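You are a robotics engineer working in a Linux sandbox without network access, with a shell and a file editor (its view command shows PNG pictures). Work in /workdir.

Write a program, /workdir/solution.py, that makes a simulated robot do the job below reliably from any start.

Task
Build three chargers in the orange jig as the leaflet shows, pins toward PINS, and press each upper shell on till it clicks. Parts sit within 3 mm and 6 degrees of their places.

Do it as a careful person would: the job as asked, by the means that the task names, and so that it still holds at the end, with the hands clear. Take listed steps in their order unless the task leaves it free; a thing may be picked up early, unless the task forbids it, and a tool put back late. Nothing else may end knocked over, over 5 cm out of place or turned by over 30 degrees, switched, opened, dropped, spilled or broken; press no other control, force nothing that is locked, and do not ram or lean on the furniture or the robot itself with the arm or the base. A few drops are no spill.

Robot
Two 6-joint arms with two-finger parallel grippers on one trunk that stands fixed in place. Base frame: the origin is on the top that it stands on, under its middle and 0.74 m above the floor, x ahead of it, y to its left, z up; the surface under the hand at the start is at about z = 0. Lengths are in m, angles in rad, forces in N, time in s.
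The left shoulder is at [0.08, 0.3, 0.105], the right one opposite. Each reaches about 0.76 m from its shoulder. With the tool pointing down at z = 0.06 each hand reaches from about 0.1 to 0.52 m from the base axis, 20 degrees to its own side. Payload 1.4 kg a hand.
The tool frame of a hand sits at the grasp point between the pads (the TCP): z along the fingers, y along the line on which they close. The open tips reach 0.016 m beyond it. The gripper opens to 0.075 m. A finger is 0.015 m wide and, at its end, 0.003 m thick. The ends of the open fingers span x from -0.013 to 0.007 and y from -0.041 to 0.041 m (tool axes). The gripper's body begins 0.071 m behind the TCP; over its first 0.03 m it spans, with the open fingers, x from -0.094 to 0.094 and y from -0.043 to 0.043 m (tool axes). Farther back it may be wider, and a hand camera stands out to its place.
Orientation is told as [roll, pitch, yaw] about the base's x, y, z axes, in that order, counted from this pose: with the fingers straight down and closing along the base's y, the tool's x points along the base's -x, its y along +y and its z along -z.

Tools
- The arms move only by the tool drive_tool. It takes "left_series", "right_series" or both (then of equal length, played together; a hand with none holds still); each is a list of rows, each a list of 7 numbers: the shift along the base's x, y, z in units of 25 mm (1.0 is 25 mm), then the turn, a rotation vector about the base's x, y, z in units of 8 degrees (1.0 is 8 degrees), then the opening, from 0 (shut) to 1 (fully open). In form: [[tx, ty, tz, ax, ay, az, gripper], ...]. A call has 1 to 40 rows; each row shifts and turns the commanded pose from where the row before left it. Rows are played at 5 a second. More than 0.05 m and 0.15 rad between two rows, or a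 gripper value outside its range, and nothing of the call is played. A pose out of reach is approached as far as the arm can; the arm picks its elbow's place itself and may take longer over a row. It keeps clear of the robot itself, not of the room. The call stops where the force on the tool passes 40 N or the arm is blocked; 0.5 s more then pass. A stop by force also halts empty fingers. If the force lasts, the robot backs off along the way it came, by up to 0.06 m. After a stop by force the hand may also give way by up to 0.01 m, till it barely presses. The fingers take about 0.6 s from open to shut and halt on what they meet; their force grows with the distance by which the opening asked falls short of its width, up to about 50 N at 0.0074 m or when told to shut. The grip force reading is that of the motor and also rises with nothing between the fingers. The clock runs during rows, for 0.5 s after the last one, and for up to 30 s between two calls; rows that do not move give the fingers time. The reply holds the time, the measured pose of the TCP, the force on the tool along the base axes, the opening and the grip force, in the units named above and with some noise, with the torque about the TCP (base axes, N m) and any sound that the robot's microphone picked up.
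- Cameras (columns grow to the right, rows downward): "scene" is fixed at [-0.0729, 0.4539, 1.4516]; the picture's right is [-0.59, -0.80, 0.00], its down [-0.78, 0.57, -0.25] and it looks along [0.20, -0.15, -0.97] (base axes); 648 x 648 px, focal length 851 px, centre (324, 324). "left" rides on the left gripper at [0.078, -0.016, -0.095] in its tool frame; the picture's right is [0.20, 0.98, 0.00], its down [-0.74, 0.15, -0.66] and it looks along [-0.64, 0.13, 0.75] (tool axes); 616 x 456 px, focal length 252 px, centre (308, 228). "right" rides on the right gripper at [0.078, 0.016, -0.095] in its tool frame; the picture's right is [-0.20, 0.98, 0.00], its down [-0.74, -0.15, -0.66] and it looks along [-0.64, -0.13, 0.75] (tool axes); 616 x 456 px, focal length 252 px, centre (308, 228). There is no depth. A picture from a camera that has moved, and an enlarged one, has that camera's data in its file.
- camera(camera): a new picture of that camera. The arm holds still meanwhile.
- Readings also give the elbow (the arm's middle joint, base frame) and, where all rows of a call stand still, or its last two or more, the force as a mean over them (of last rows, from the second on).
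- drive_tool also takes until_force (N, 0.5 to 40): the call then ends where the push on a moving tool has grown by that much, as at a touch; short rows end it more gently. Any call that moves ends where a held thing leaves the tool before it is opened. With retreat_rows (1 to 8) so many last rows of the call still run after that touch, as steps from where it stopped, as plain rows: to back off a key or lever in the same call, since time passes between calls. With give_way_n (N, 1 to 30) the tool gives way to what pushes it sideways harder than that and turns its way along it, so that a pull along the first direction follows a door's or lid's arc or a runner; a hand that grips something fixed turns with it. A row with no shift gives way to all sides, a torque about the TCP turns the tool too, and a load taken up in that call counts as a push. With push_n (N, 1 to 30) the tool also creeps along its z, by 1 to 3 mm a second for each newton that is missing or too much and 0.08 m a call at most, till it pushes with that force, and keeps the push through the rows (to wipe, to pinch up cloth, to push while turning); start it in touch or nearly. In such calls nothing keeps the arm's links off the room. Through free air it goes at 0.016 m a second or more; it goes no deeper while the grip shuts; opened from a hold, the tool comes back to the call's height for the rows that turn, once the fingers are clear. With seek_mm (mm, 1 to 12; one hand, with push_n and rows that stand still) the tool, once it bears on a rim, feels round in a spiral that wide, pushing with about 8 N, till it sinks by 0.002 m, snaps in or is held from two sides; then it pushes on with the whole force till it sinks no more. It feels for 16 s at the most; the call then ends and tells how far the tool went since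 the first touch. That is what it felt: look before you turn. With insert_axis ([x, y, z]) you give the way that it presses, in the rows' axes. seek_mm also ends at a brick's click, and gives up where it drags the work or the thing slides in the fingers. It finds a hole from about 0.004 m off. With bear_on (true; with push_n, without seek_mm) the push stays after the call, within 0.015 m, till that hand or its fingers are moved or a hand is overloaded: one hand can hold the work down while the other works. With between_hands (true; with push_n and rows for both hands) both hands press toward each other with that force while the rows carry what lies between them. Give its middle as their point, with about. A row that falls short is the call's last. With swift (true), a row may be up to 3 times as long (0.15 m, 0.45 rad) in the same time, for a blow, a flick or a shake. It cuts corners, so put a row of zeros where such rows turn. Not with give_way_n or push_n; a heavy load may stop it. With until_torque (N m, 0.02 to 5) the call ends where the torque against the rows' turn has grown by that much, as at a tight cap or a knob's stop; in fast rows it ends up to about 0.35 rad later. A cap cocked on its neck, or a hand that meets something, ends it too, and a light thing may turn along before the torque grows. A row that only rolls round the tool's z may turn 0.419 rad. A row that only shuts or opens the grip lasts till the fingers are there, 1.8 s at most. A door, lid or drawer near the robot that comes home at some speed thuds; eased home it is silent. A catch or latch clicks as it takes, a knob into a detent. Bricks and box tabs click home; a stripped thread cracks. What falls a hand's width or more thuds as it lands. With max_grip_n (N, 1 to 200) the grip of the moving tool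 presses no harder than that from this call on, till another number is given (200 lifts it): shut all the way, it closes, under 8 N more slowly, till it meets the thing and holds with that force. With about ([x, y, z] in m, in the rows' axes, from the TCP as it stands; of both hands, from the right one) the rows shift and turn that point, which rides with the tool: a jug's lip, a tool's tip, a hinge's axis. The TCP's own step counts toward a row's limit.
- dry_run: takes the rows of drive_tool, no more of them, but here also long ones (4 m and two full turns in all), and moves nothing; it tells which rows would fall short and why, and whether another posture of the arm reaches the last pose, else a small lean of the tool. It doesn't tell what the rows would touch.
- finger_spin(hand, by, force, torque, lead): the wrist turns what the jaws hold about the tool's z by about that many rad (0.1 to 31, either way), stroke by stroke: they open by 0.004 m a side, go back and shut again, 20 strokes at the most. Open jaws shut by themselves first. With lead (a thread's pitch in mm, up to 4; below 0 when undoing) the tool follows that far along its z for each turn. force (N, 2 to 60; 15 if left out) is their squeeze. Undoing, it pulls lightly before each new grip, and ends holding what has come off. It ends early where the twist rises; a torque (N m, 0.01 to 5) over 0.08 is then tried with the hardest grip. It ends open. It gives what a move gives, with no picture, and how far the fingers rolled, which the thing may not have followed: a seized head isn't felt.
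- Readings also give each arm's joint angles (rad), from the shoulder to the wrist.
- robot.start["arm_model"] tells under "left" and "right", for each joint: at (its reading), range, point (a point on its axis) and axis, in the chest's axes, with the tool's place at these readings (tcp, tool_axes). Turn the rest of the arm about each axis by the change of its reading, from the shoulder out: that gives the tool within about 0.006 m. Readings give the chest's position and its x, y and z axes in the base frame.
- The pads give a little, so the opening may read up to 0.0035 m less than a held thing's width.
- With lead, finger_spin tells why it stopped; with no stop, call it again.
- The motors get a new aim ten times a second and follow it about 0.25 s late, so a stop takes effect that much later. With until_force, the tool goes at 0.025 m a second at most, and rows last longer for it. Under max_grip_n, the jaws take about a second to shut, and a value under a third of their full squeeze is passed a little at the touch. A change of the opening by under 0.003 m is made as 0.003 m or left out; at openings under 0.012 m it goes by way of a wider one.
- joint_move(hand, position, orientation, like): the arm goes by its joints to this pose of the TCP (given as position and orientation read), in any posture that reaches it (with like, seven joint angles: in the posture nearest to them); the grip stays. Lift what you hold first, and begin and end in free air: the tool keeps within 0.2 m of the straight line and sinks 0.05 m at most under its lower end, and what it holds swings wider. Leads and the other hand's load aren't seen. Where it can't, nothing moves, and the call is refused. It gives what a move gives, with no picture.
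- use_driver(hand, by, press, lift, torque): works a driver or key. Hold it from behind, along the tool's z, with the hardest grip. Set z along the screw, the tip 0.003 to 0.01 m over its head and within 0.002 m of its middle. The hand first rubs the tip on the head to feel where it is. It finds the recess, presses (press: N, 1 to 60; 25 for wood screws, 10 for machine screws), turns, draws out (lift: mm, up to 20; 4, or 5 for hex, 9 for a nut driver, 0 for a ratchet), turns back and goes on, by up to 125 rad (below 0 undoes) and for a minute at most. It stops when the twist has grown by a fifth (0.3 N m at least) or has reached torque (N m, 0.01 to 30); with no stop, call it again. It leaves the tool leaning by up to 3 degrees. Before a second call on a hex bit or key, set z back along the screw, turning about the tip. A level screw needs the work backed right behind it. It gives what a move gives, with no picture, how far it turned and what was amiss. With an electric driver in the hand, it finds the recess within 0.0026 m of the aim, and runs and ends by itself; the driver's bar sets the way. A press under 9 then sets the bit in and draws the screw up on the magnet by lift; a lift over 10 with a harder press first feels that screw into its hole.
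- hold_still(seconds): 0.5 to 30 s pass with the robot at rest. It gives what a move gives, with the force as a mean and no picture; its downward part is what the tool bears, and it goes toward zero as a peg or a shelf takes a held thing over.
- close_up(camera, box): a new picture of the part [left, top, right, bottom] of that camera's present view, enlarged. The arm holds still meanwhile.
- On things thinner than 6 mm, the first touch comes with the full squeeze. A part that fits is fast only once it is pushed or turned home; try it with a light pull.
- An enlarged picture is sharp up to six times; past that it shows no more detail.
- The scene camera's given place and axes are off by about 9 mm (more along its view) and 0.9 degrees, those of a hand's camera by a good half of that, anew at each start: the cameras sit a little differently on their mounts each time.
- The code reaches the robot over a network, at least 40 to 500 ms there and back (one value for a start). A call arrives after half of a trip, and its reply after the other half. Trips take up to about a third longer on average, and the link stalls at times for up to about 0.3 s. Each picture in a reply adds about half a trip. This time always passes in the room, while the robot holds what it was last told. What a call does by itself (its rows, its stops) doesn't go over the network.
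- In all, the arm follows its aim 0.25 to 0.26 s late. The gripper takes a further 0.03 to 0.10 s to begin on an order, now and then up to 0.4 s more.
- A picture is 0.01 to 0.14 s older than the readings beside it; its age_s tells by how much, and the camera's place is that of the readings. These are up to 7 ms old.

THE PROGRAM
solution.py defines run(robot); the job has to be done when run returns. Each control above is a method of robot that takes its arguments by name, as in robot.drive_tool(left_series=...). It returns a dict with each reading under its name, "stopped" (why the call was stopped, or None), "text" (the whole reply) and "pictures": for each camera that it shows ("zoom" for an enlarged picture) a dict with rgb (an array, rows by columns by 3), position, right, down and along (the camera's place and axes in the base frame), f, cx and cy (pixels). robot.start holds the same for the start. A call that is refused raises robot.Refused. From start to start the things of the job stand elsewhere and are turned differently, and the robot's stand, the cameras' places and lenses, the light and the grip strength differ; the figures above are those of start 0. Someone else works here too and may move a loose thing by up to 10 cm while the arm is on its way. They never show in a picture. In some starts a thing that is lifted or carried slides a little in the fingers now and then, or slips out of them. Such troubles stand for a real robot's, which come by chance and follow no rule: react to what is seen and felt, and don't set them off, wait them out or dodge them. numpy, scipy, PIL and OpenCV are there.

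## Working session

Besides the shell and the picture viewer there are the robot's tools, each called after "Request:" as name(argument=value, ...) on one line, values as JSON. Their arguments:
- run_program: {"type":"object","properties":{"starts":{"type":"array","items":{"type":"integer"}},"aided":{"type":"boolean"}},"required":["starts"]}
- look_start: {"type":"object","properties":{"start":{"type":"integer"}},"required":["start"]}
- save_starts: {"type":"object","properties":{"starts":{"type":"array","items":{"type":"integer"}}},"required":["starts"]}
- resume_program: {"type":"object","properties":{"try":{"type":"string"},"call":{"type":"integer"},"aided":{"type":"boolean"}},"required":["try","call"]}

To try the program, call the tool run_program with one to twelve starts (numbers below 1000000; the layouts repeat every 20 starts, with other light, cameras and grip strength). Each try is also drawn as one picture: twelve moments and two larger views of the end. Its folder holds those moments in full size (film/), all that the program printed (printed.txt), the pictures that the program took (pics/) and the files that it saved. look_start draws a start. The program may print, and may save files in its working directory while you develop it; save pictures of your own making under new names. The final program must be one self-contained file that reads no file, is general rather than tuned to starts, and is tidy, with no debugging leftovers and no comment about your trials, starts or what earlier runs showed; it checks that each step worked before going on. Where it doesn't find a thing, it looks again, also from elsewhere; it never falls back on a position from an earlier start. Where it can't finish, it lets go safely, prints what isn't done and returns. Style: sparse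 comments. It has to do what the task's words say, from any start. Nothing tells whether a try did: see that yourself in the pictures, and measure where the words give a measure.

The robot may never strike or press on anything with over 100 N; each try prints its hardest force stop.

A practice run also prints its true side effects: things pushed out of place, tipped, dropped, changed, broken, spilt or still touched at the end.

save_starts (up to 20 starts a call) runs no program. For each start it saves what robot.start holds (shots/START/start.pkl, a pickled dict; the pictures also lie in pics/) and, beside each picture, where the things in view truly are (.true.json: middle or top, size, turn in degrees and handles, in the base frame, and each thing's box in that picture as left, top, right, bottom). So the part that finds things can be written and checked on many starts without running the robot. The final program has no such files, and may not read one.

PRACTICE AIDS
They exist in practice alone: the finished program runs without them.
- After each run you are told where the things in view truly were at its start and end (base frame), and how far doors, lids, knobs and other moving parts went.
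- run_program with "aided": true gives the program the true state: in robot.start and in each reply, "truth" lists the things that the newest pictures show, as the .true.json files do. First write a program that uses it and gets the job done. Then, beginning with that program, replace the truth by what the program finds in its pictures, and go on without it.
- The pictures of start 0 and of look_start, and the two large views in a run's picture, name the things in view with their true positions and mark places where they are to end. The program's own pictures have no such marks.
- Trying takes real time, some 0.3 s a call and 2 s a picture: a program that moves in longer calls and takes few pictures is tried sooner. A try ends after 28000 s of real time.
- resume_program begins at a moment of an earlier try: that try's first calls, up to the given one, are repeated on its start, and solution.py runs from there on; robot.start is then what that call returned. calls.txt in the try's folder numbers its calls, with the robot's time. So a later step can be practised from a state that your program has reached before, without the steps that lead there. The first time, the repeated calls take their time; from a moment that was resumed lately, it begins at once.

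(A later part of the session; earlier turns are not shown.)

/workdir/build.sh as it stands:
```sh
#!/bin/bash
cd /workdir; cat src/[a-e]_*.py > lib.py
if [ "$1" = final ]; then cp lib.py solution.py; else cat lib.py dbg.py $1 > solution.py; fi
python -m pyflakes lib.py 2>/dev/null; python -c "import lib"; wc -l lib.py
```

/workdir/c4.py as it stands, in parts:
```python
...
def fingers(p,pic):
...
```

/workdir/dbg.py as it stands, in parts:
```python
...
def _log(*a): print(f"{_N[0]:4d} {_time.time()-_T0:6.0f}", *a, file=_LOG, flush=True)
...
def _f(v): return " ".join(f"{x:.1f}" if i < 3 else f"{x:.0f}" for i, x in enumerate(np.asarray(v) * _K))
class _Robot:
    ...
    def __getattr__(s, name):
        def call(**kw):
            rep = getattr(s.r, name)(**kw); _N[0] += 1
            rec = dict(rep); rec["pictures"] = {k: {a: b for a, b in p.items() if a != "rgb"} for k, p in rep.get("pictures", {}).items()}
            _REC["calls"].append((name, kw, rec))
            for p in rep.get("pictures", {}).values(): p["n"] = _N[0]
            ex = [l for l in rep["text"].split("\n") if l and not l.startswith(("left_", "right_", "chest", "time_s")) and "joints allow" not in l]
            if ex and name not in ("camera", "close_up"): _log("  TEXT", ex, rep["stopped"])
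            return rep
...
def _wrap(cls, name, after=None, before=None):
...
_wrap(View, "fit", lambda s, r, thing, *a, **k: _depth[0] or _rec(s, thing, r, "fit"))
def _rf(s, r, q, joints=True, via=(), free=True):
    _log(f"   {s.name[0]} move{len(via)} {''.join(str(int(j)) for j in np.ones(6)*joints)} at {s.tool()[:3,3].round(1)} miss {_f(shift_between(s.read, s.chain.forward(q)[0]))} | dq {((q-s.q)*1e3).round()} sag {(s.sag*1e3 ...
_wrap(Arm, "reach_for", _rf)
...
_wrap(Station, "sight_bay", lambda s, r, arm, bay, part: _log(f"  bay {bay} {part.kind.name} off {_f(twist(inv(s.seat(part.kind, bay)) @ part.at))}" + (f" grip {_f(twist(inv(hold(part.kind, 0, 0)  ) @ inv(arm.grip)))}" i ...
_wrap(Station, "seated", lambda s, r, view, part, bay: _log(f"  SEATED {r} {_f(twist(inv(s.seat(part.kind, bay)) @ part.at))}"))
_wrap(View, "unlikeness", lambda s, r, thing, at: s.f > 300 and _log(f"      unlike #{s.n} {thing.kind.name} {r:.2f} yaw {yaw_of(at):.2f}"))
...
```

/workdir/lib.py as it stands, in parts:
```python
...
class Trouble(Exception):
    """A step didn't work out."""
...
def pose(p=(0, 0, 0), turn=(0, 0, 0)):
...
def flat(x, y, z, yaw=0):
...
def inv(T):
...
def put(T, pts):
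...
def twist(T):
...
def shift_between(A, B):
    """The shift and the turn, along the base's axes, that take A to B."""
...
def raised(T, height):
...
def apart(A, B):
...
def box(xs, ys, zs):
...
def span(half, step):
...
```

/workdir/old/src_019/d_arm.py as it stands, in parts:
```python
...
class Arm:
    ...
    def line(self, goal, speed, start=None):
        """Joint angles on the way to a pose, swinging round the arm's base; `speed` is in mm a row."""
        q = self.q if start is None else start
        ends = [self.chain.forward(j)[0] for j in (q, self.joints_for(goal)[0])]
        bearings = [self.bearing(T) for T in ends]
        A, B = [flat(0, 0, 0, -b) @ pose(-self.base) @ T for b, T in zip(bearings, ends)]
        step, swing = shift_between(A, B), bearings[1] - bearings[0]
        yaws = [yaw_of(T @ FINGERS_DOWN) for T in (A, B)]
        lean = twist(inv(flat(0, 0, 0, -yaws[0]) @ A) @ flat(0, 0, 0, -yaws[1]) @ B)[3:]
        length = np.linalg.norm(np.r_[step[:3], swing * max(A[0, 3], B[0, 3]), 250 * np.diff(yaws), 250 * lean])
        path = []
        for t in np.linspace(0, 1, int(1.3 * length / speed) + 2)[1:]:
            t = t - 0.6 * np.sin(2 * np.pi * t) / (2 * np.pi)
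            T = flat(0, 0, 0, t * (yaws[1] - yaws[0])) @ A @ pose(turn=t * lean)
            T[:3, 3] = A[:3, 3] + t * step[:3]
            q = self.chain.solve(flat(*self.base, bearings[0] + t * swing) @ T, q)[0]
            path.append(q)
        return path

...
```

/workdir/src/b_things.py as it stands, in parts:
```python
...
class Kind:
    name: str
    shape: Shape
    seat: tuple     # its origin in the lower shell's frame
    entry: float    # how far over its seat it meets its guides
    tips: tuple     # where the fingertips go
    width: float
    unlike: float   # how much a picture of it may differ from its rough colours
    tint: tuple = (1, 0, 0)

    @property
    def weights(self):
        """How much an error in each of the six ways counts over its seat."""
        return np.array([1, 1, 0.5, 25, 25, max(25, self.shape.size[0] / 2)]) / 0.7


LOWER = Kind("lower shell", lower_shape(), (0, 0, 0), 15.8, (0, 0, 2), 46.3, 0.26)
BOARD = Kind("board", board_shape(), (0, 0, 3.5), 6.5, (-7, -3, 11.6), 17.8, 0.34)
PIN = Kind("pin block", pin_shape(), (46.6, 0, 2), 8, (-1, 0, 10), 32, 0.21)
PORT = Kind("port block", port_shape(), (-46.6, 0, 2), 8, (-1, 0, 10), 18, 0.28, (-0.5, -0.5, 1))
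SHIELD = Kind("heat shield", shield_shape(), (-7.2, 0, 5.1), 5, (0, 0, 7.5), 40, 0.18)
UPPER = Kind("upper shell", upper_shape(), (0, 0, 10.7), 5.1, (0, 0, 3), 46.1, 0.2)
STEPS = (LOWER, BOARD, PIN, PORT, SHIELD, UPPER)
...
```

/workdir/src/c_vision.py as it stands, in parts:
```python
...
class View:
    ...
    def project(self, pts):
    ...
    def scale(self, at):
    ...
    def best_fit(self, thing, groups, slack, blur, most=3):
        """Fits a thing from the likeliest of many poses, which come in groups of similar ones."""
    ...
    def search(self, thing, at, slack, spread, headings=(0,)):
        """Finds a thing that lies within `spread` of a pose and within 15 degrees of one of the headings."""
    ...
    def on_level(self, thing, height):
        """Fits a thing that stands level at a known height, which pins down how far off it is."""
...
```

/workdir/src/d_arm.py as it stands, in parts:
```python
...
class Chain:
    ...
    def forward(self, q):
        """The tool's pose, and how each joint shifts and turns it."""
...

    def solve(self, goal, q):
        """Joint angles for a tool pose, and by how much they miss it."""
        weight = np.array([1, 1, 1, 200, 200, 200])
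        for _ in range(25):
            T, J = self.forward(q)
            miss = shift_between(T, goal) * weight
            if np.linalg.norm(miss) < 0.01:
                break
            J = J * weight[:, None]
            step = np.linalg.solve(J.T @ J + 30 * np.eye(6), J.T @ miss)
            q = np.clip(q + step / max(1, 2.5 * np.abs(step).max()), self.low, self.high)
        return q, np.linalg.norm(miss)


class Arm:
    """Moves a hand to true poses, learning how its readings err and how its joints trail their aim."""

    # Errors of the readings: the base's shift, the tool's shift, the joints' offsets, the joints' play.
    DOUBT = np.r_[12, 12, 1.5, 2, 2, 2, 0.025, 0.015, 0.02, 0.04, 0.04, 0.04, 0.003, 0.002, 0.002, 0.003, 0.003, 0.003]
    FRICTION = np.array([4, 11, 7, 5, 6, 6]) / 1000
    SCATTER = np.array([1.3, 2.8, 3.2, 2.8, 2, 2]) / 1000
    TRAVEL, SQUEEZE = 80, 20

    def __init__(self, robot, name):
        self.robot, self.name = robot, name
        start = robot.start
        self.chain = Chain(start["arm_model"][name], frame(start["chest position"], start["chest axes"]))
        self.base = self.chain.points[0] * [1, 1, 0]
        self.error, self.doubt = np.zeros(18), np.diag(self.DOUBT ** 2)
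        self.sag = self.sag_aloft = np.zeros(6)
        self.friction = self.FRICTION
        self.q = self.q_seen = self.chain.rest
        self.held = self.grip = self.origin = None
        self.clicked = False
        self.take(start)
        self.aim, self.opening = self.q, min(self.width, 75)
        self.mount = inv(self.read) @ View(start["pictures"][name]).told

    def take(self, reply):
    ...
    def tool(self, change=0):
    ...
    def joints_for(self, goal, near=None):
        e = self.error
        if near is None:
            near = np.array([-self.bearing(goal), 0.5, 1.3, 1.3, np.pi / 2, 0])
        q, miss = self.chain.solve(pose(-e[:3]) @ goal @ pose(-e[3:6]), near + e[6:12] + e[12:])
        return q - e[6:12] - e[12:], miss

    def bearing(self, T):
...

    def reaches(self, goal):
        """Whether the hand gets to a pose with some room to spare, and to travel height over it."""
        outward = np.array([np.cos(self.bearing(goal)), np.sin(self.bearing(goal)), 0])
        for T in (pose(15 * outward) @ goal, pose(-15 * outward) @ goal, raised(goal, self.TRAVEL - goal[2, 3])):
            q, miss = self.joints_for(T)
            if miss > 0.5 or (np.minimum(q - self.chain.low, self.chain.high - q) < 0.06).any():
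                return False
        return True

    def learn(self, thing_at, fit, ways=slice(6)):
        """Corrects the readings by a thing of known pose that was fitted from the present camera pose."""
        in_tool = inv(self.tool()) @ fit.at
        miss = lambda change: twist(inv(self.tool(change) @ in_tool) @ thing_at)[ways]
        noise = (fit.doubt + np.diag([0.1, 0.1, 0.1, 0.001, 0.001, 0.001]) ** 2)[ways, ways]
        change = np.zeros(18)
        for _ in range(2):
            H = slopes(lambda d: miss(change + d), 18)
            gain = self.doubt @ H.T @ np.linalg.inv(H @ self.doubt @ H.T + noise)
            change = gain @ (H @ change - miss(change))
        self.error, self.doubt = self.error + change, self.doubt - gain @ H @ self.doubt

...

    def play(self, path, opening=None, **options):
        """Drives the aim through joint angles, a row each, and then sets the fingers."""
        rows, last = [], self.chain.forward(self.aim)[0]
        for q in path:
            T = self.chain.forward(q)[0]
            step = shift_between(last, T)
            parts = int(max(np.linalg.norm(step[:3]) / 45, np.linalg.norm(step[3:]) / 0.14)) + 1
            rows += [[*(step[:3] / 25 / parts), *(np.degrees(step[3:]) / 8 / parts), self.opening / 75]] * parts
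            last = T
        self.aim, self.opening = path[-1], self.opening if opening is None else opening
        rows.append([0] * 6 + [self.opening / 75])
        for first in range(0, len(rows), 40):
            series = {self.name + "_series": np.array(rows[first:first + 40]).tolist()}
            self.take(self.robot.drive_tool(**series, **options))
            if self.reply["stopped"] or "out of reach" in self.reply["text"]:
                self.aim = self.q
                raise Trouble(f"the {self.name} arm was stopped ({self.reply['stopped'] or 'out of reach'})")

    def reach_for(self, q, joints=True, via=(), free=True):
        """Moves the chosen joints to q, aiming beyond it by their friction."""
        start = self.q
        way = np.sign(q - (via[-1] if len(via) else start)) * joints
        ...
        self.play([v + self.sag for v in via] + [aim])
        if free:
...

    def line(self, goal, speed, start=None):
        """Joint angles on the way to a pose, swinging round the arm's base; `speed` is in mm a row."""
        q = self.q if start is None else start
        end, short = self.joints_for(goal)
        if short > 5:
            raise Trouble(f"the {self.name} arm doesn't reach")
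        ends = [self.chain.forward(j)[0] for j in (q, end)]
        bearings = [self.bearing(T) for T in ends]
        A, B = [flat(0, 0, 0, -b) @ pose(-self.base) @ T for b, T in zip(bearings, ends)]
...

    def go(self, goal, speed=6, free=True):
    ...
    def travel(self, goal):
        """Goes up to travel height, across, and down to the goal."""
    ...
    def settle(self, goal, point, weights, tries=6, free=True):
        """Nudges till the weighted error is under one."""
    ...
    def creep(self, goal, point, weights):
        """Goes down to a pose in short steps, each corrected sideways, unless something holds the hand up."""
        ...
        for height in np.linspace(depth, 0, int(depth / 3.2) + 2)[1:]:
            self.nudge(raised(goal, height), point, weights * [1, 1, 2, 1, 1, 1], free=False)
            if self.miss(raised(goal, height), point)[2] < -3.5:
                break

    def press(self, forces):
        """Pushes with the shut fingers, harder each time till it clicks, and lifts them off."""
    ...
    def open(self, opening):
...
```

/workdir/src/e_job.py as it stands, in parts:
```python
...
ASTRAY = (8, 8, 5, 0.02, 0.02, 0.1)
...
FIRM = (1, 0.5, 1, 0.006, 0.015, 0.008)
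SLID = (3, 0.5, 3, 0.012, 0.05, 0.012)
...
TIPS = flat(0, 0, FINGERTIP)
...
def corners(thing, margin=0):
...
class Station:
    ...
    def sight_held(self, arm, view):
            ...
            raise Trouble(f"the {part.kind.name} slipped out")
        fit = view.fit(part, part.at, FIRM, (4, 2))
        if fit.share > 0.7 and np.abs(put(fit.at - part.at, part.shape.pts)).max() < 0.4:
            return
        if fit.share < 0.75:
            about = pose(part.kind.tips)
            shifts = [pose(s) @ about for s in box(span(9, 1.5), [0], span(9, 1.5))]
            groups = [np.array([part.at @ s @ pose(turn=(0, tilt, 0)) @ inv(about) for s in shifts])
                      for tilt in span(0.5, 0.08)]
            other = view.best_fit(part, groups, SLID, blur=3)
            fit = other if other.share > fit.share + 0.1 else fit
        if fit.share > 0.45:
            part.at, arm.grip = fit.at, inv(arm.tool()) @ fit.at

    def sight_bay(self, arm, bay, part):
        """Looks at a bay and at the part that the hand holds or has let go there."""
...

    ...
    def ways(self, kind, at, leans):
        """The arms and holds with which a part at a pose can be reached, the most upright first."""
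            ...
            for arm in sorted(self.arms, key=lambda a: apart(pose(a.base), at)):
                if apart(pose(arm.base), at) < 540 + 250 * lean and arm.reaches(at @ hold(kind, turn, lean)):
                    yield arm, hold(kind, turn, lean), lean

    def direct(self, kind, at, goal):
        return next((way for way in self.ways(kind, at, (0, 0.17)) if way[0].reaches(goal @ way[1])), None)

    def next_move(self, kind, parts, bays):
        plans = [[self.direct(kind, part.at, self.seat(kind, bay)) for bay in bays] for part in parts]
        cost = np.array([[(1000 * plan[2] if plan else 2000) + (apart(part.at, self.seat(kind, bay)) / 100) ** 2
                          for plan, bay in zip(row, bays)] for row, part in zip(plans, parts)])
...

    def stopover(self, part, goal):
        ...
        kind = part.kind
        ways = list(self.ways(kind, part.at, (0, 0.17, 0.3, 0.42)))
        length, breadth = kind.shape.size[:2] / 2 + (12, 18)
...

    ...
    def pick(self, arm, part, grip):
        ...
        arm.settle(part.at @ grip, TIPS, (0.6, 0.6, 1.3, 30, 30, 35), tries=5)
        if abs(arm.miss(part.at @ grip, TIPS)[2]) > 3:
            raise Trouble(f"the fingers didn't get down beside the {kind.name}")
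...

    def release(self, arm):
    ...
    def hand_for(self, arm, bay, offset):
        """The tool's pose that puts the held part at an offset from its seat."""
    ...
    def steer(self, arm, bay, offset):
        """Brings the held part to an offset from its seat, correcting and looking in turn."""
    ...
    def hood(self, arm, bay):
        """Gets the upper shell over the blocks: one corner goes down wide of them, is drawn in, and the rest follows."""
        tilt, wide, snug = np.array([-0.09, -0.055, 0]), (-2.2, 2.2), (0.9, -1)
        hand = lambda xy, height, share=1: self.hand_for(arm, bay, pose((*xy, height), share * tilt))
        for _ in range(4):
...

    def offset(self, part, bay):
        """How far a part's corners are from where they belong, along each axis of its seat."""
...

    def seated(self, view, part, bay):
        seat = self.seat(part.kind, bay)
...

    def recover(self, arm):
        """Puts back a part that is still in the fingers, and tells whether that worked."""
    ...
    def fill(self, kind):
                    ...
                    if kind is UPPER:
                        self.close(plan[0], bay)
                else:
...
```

```bash
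cd /workdir && cat > ed.py <<'E'
B, C, D, J = "src/b_things.py", "src/c_vision.py", "src/d_arm.py", "src/e_job.py"
def sub(path, old, new):
    s = open(path).read()
    assert s.count(old) == 1, (path, old[:60], s.count(old))
    open(path, "w").write(s.replace(old, new))
def between(path, a, b, new):
    s = open(path).read()
    i = s.index(a); j = s.index(b, i + 1) if b else len(s)
    open(path, "w").write(s[:i] + new + s[j:])
E
python - <<'E'
from ed import *
sub(B, "    tips: tuple     # where the fingertips go\n", "    drop: float     # how far over its seat it may be let go\n    tips: tuple     # where the fingertips go\n")
sub(B, "(0, 0, 0), 15.8, (", "(0, 0, 0), 15.8, 5, (")
sub(B, "6.5, (-7", "6.5, 3.2, (-7")
sub(B, "(46.6, 0, 2), 8, (", "(46.6, 0, 2), 8, 4, (")
sub(B, "(-46.6, 0, 2), 8, (", "(-46.6, 0, 2), 8, 4, (")
sub(B, "5.1), 5, (", "5.1), 5, 2.6, (")
sub(B, "10.7), 5.1, (", "10.7), 5.1, 4.4, (")

sub(D, '''    def solve(self, goal, q):
        """Joint angles for a tool pose, and by how much they miss it."""
''', '''    def solve(self, goal, q, offset=0):
        """Joint angles for a tool pose, and by how much they miss it; the joints truly stand `offset` further."""
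''')
sub(D, "            T, J = self.forward(q)\n            miss = shift", "            T, J = self.forward(q + offset)\n            miss = shift")
sub(D, '''        q, miss = self.chain.solve(pose(-e[:3]) @ goal @ pose(-e[3:6]), near + e[6:12] + e[12:])
        return q - e[6:12] - e[12:], miss
''', '''        return self.chain.solve(pose(-e[:3]) @ goal @ pose(-e[3:6]), near, e[6:12] + e[12:])
''')
sub(D, "TRAVEL, SQUEEZE = 80, 20", "TRAVEL, SQUEEZE = 80, 32")
between(D, "    def reaches(self, goal):", "    def learn(", '''    def reaches(self, goal):
        """Whether the hand gets to a pose with some room to spare, and to travel height over it."""
        outward = np.array([np.cos(self.bearing(goal)), np.sin(self.bearing(goal)), 0])
        inner, aloft = pose(-12 * outward) @ goal, raised(goal, self.TRAVEL - goal[2, 3])
        for T in (pose(15 * outward) @ goal, inner, aloft):
            q, miss = self.joints_for(T)
            if miss > 0.5 or (np.minimum(q - self.chain.low, self.chain.high - q) < 0.06).any():
                return False
        if apart(goal, pose(self.base)) > 290 and goal[0, 3] > 210:
            return True
        key = np.rint(goal[:3] * [10, 10, 10, 0.2]).astype(int).tobytes()
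        if key not in self.clear:
            path = self.line(aloft, 120) + [self.joints_for(inner)[0]]
            reply = self.robot.dry_run(**{self.name + "_series": self.rows(path, split=False)})
            self.clear[key] = "robot's body" not in reply["text"]
        return self.clear[key]

''')
sub(D, "        self.clicked = False\n", "        self.clicked, self.clear = False, {}\n")
between(D, "    def play(self", "    def reach_for(", '''    def rows(self, path, split=True):
        """The rows that take the aim through joint angles."""
        rows, last = [], self.chain.forward(self.aim)[0]
        for q in path:
            T = self.chain.forward(q)[0]
            step = shift_between(last, T)
            parts = 1 + split * int(max(np.linalg.norm(step[:3]) / 45, np.linalg.norm(step[3:]) / 0.14))
            rows += [np.r_[step[:3] / 25 / parts, np.degrees(step[3:]) / 8 / parts, self.opening / 75].tolist()] * parts
            last = T
        return rows

    def play(self, path, opening=None, **options):
        """Drives the aim through joint angles and then sets the fingers."""
        path = np.clip(path, self.chain.low + 0.01, self.chain.high - 0.01)
        rows = self.rows(path)
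        self.aim, self.opening = path[-1], self.opening if opening is None else opening
        rows.append([0] * 6 + [self.opening / 75])
        short = False
        for first in range(0, len(rows), 40):
            self.take(self.robot.drive_tool(**{self.name + "_series": rows[first:first + 40]}, **options))
            short |= "out of reach" in self.reply["text"]
            if self.reply["stopped"]:
                self.aim = self.q
                raise Trouble(f"the {self.name} arm {self.reply['stopped']}")
        if short:
            self.aim = self.q + self.sag
            if np.linalg.norm(shift_between(self.read, self.chain.forward(path[-1])[0])) > 25:
                raise Trouble(f"the {self.name} arm fell short")

''')
sub(D, '''        end, short = self.joints_for(goal)
        if short > 5:
            raise Trouble(f"the {self.name} arm doesn't reach")
        ends = [self.chain.forward(j)[0] for j in (q, end)]
''', '''        ends = [self.chain.forward(j)[0] for j in (q, self.joints_for(goal)[0])]
''')
sub(D, "weights * [1, 1, 2, 1, 1, 1], free=False)\n            if self.miss(raised(goal, height), point)[2] < -3.5:", "weights * [1, 1, 2, 2, 2, 1], free=False)\n            if self.miss(raised(goal, height), point)[2] < -6:")

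between(J, "        fit = view.fit(part, part.at, FIRM", "    def sight_bay", '''        fit = view.fit(part, part.at, FIRM, (4, 2))
        if fit.share < 0.72:
            about = pose(part.kind.tips)
            shifts = [pose(s) @ about for s in box(span(9, 1.5), [0], span(9, 1.5))]
            groups = [np.array([part.at @ s @ pose(turn=(0, tilt, 0)) @ inv(about) for s in shifts])
                      for tilt in span(0.5, 0.08)]
            other = view.best_fit(part, groups, SLID, blur=3)
            fit = other if other.share > fit.share + 0.1 else fit
        moved = np.abs(view.project(corners(part)) - view.project(put(fit.at, np.tile(part.shape.pts, (4, 1))))).max()
        if fit.share > 0.45 and moved > 0.5 * view.scale(part.at):
            part.at, arm.grip = fit.at, inv(arm.tool()) @ fit.at

''')
sub(J, "np.abs(view.project(corners(part)) - view.project(put(fit.at, np.tile(part.shape.pts, (4, 1))))).max()", "np.ptp([view.project(put(at, part.shape.pts)) for at in (part.at, fit.at)], axis=0).max()")
sub(J, "< 540 + 250 * lean and", "< 540 + 250 * lean and")
sub(J, "self.ways(kind, at, (0, 0.17))", "self.ways(kind, at, (0, 0.17, -0.17))")
sub(J, "(1000 * plan[2] if plan else 2000)", "(1000 * abs(plan[2]) if plan else 2000)")
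sub(J, "(0, 0.17, 0.3, 0.42)", "(0, 0.17, -0.17, 0.3, -0.3, 0.42)")
sub(J, '''        if abs(arm.miss(part.at @ grip, TIPS)[2]) > 3:''', '''        if (np.abs(arm.miss(part.at @ grip, TIPS)[:3]) > (4, 4, 3)).any():''')
sub(J, '''        tilt, wide, snug = np.array([-0.09, -0.055, 0]), (-2.2, 2.2), (0.9, -1)
''', '''        side = np.sign(put(inv(self.seat(UPPER, bay)), arm.base)[1])
        tilt, wide, snug = np.array([-0.09 * side, -0.055, 0]), (-2.2, 2.2 * side), (0.9, -side)
''')
between(J, "    def seated(", "    def recover(", '''    def seated(self, arm, view, bay):
        """Whether the held part is so far down in its seat that it may be let go."""
        part, kind = arm.held, arm.held.kind
        seat, height = self.seat(kind, bay), self.offset(part, bay)[2]
        down = height < kind.drop
        # A small part's distance shows poorly in a picture, but here it stands on the rim or in the seat.
        if kind in (PIN, PORT, SHIELD) and (abs(height - kind.entry) < 2.4 or down and kind is SHIELD):
            fit = view.on_level(part, seat[2, 3] + (0 if down else kind.entry - 0.2))
            if fit.share > 0.45:
                part.at, arm.grip = fit.at, inv(arm.tool()) @ fit.at
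        x, y, _ = self.offset(part, bay)
        return down and y < 3 and x < (1.6 if kind is SHIELD else 3.5)

    def insert(self, arm, bay):
        part, kind = arm.held, arm.held.kind
        arm.clicked = False
        arm.travel(self.hand_for(arm, bay, flat(0, 0, kind.entry + (21 if kind is UPPER else 14))))
        self.sight_bay(arm, bay, part)
        if kind is UPPER:
            self.hood(arm, bay)
        for x, y in ((0, 0), (0, 0), (0, 0), (-0.7, 0), (0.7, 0), (0, 0.7), (0, -0.7)):
            self.steer(arm, bay, flat(x, y, kind.entry + 3))
            arm.creep(self.hand_for(arm, bay, flat(x, y, -2.5)), arm.grip, kind.weights)
            if self.seated(arm, self.sight_bay(arm, bay, part), bay):
                break
        else:
            raise Trouble(f"the {kind.name} won't go into its seat")
        self.release(arm)
        self.confirm(arm, bay, part)
        self.loose.remove(part)
        part.at, self.bays[bay][kind] = self.seat(kind, bay), part

    def confirm(self, arm, bay, part):
        """Looks whether a part that was let go in its seat has settled there."""
        view = self.sight_bay(arm, bay, part)
        if part.kind is not SHIELD:
            part.at = self.seat(part.kind, bay)
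        fit = view.on_level(part, self.seat(part.kind, bay)[2, 3])
        if fit.share < 0.6:
            other = view.search(part, part.at, ASTRAY, 12)
            fit = other if other.share > 0.75 else fit
        part.at = fit.at
        if fit.share > 0.6 and (self.offset(part, bay) > (3, 3, part.kind.drop + 0.8)).any():
            raise Trouble(f"the {part.kind.name} isn't seated")

    def close(self, arm, bay, grip):
        for x in (0, 0, 25, -25):
            over = self.seat(UPPER, bay) @ flat(x, 0, UPPER.shape.size[2] + 6 - UPPER.tips[2]) @ grip
            arm.open(0)
            arm.go(over, 4)
            arm.settle(over, TIPS, (0.5, 0.5, 0.3, 20, 20, 5), tries=3)
            arm.press((12, 20, 25, 30))
            if arm.clicked:
                return self.closed.add(bay)

''')
sub(J, "self.close(plan[0], bay)", "self.close(plan[0], bay, plan[1])")
s = open("dbg.py").read()
s = s.replace('_wrap(Station, "seated", lambda s, r, view, part, bay: _log(f"  SEATED {r} {_f(twist(inv(s.seat(part.kind, bay)) @ part.at))}"))', '_wrap(Station, "seated", lambda s, r, arm, view, bay: _log(f"  SEATED {r} {_f(twist(inv(s.seat(arm.held.kind, bay)) @ arm.held.at))}"))')
s = s.replace('if ex and name not in ("camera", "close_up")', 'if ex and name not in ("camera", "close_up", "dry_run")')
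s = s.replace('''def _rf(s, r, q, joints=True, via=(), free=True):
''', '''_wrap(Station, "hand_for", lambda s, r, arm, bay, off: setattr(arm, "_seat", s.seat(arm.held.kind, bay)))
def _rf(s, r, q, joints=True, via=(), free=True):
    if s.held and hasattr(s, "_seat") and apart(s._seat, s.held.at) < 20:
        return _log(f"   {s.name[0]} move{len(via)} {''.join(str(int(j)) for j in np.ones(6)*joints)} OFF {_f(twist(inv(s._seat) @ s.held.at))} miss {_f(shift_between(s.read, s.chain.forward(q)[0]))} F {s.reply[s.name+'_force']}")
''')
open("dbg.py", "w").write(s)
E
./build.sh; grep -n "held thing" runs/022_start21/log.txt | head -3 | cut -c1-150; awk '/held thing left/{print NR; exit}' runs/022_start21/log.txt | while read n; do sed -n "$((n-8)),$((n+6))p" runs/022_start21/log.txt | cut -c1-170; done; grep -n "SPOT\|PICK" runs/022_start21/log.txt | head -12 | cut -c1-200
```

```text
1255 lib.py
209:  91    274   TEXT ['stopped in row 7 (left hand): the held thing left the tool; the commanded pose is now the measured one'] stopped in row 7 (le
210:  91    274 PRINT the left arm was stopped (stopped in row 7 (left hand): the held thing left the tool; the commanded pose is now the measured one
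  86    266       unlike #86 lower shell 0.13 yaw -0.04
  86    266       unlike #86 lower shell 0.16 yaw 3.10
  86    266       unlike #86 lower shell 0.13 yaw -0.04
  87    268    l move8 111111 at [267.7 476.6  22.8] miss 0.8 0.5 -0.8 -4 -5 -1 | dq [-3.  2. -0. -4. -6. -4.] sag [ 0.  1. -1. -0. -1. -1.] F [-0.4, 1.2, 1.2] w 62.5
  88    269    l move0 100111 at [268.8 476.9  22.5] miss -0.2 0.3 -0.2 1 1 6 | dq [-1.  2. -1.  0.  1.  5.] sag [-0.  1. -1. -0. -0.  1.] F [0.3, -0.1, 0.1] w 62.5
  89    271    l open 0 -> 45.5 16.0
  90    272     fit #90 lower shell 0.87/327 at [268.37 476.53   4.11] d -0.1 -0.0 0.1 6 -0 5
  90    272 INSERT left 2
  91    274   TEXT ['stopped in row 7 (left hand): the held thing left the tool; the commanded pose is now the measured one'] stopped in row 7 (left hand): the held thing
  91    274 PRINT the left arm was stopped (stopped in row 7 (left hand): the held thing left the tool; the commanded pose is now the measured one); trying again
  91    274 RECOVER left
  92    275    l open 33.0 -> 33.0 0.2
  92    275 STOCK lower shell 
  93    277    l move9 111111 at [224.  436.8 134.8] miss -0.6 -0.3 0.2 -1 -1 2 | dq [-2. -3.  2.  1. -1.  0.] sag [ 0. -1. -1.  1.  1.  1.] F [-0.4, 1.0, -2.1] w 33.0
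  94    279     best #94 lower shell 0.88/97 at [266.93 474.76   7.52] d -2.9 -1.9 3.5 22 -27 3102
103:  31    149 SPOT [('low', 273, 629, 4), ('low', 268, 477, 4), ('low', 271, 553, 4), ('boa', 386, 472, 4), ('por', 455, 469, 4), ('por', 457, 544, 4), ('boa', 391, 624, 4)]
104:  31    149 PICK left lower shell[273.42 628.82   4.  ] 
148:  55    205 PICK left lower shell[270.92 552.93   4.  ] 
196:  83    260 PICK left lower shell[268.05 476.55   4.  ] 
242:  97    294 SPOT [('boa', 386, 472, 4), ('por', 455, 469, 4), ('por', 457, 544, 4), ('boa', 391, 624, 4), ('low', 268, 475, 4)]
243:  97    294 PICK left lower shell[268.37 475.43   4.  ] 
300: 123    350 SPOT [('boa', 386, 472, 4), ('por', 455, 469, 4), ('por', 457, 544, 4), ('boa', 391, 624, 4), ('boa', 387, 549, 4)]
301: 123    350 PICK left board[387.1  548.81   4.  ] 
353: 148    395 PICK left board[385.63 472.03   4.  ] 
399: 170    437 PICK left board[391.11 623.8    4.  ] 
466: 200    494 SPOT [('por', 455, 469, 4), ('por', 457, 544, 4), ('por', 459, 620, 4)]
468: 202    500 SPOT [('por', 455, 469, 4), ('por', 457, 544, 4), ('por', 459, 620, 4)]
```

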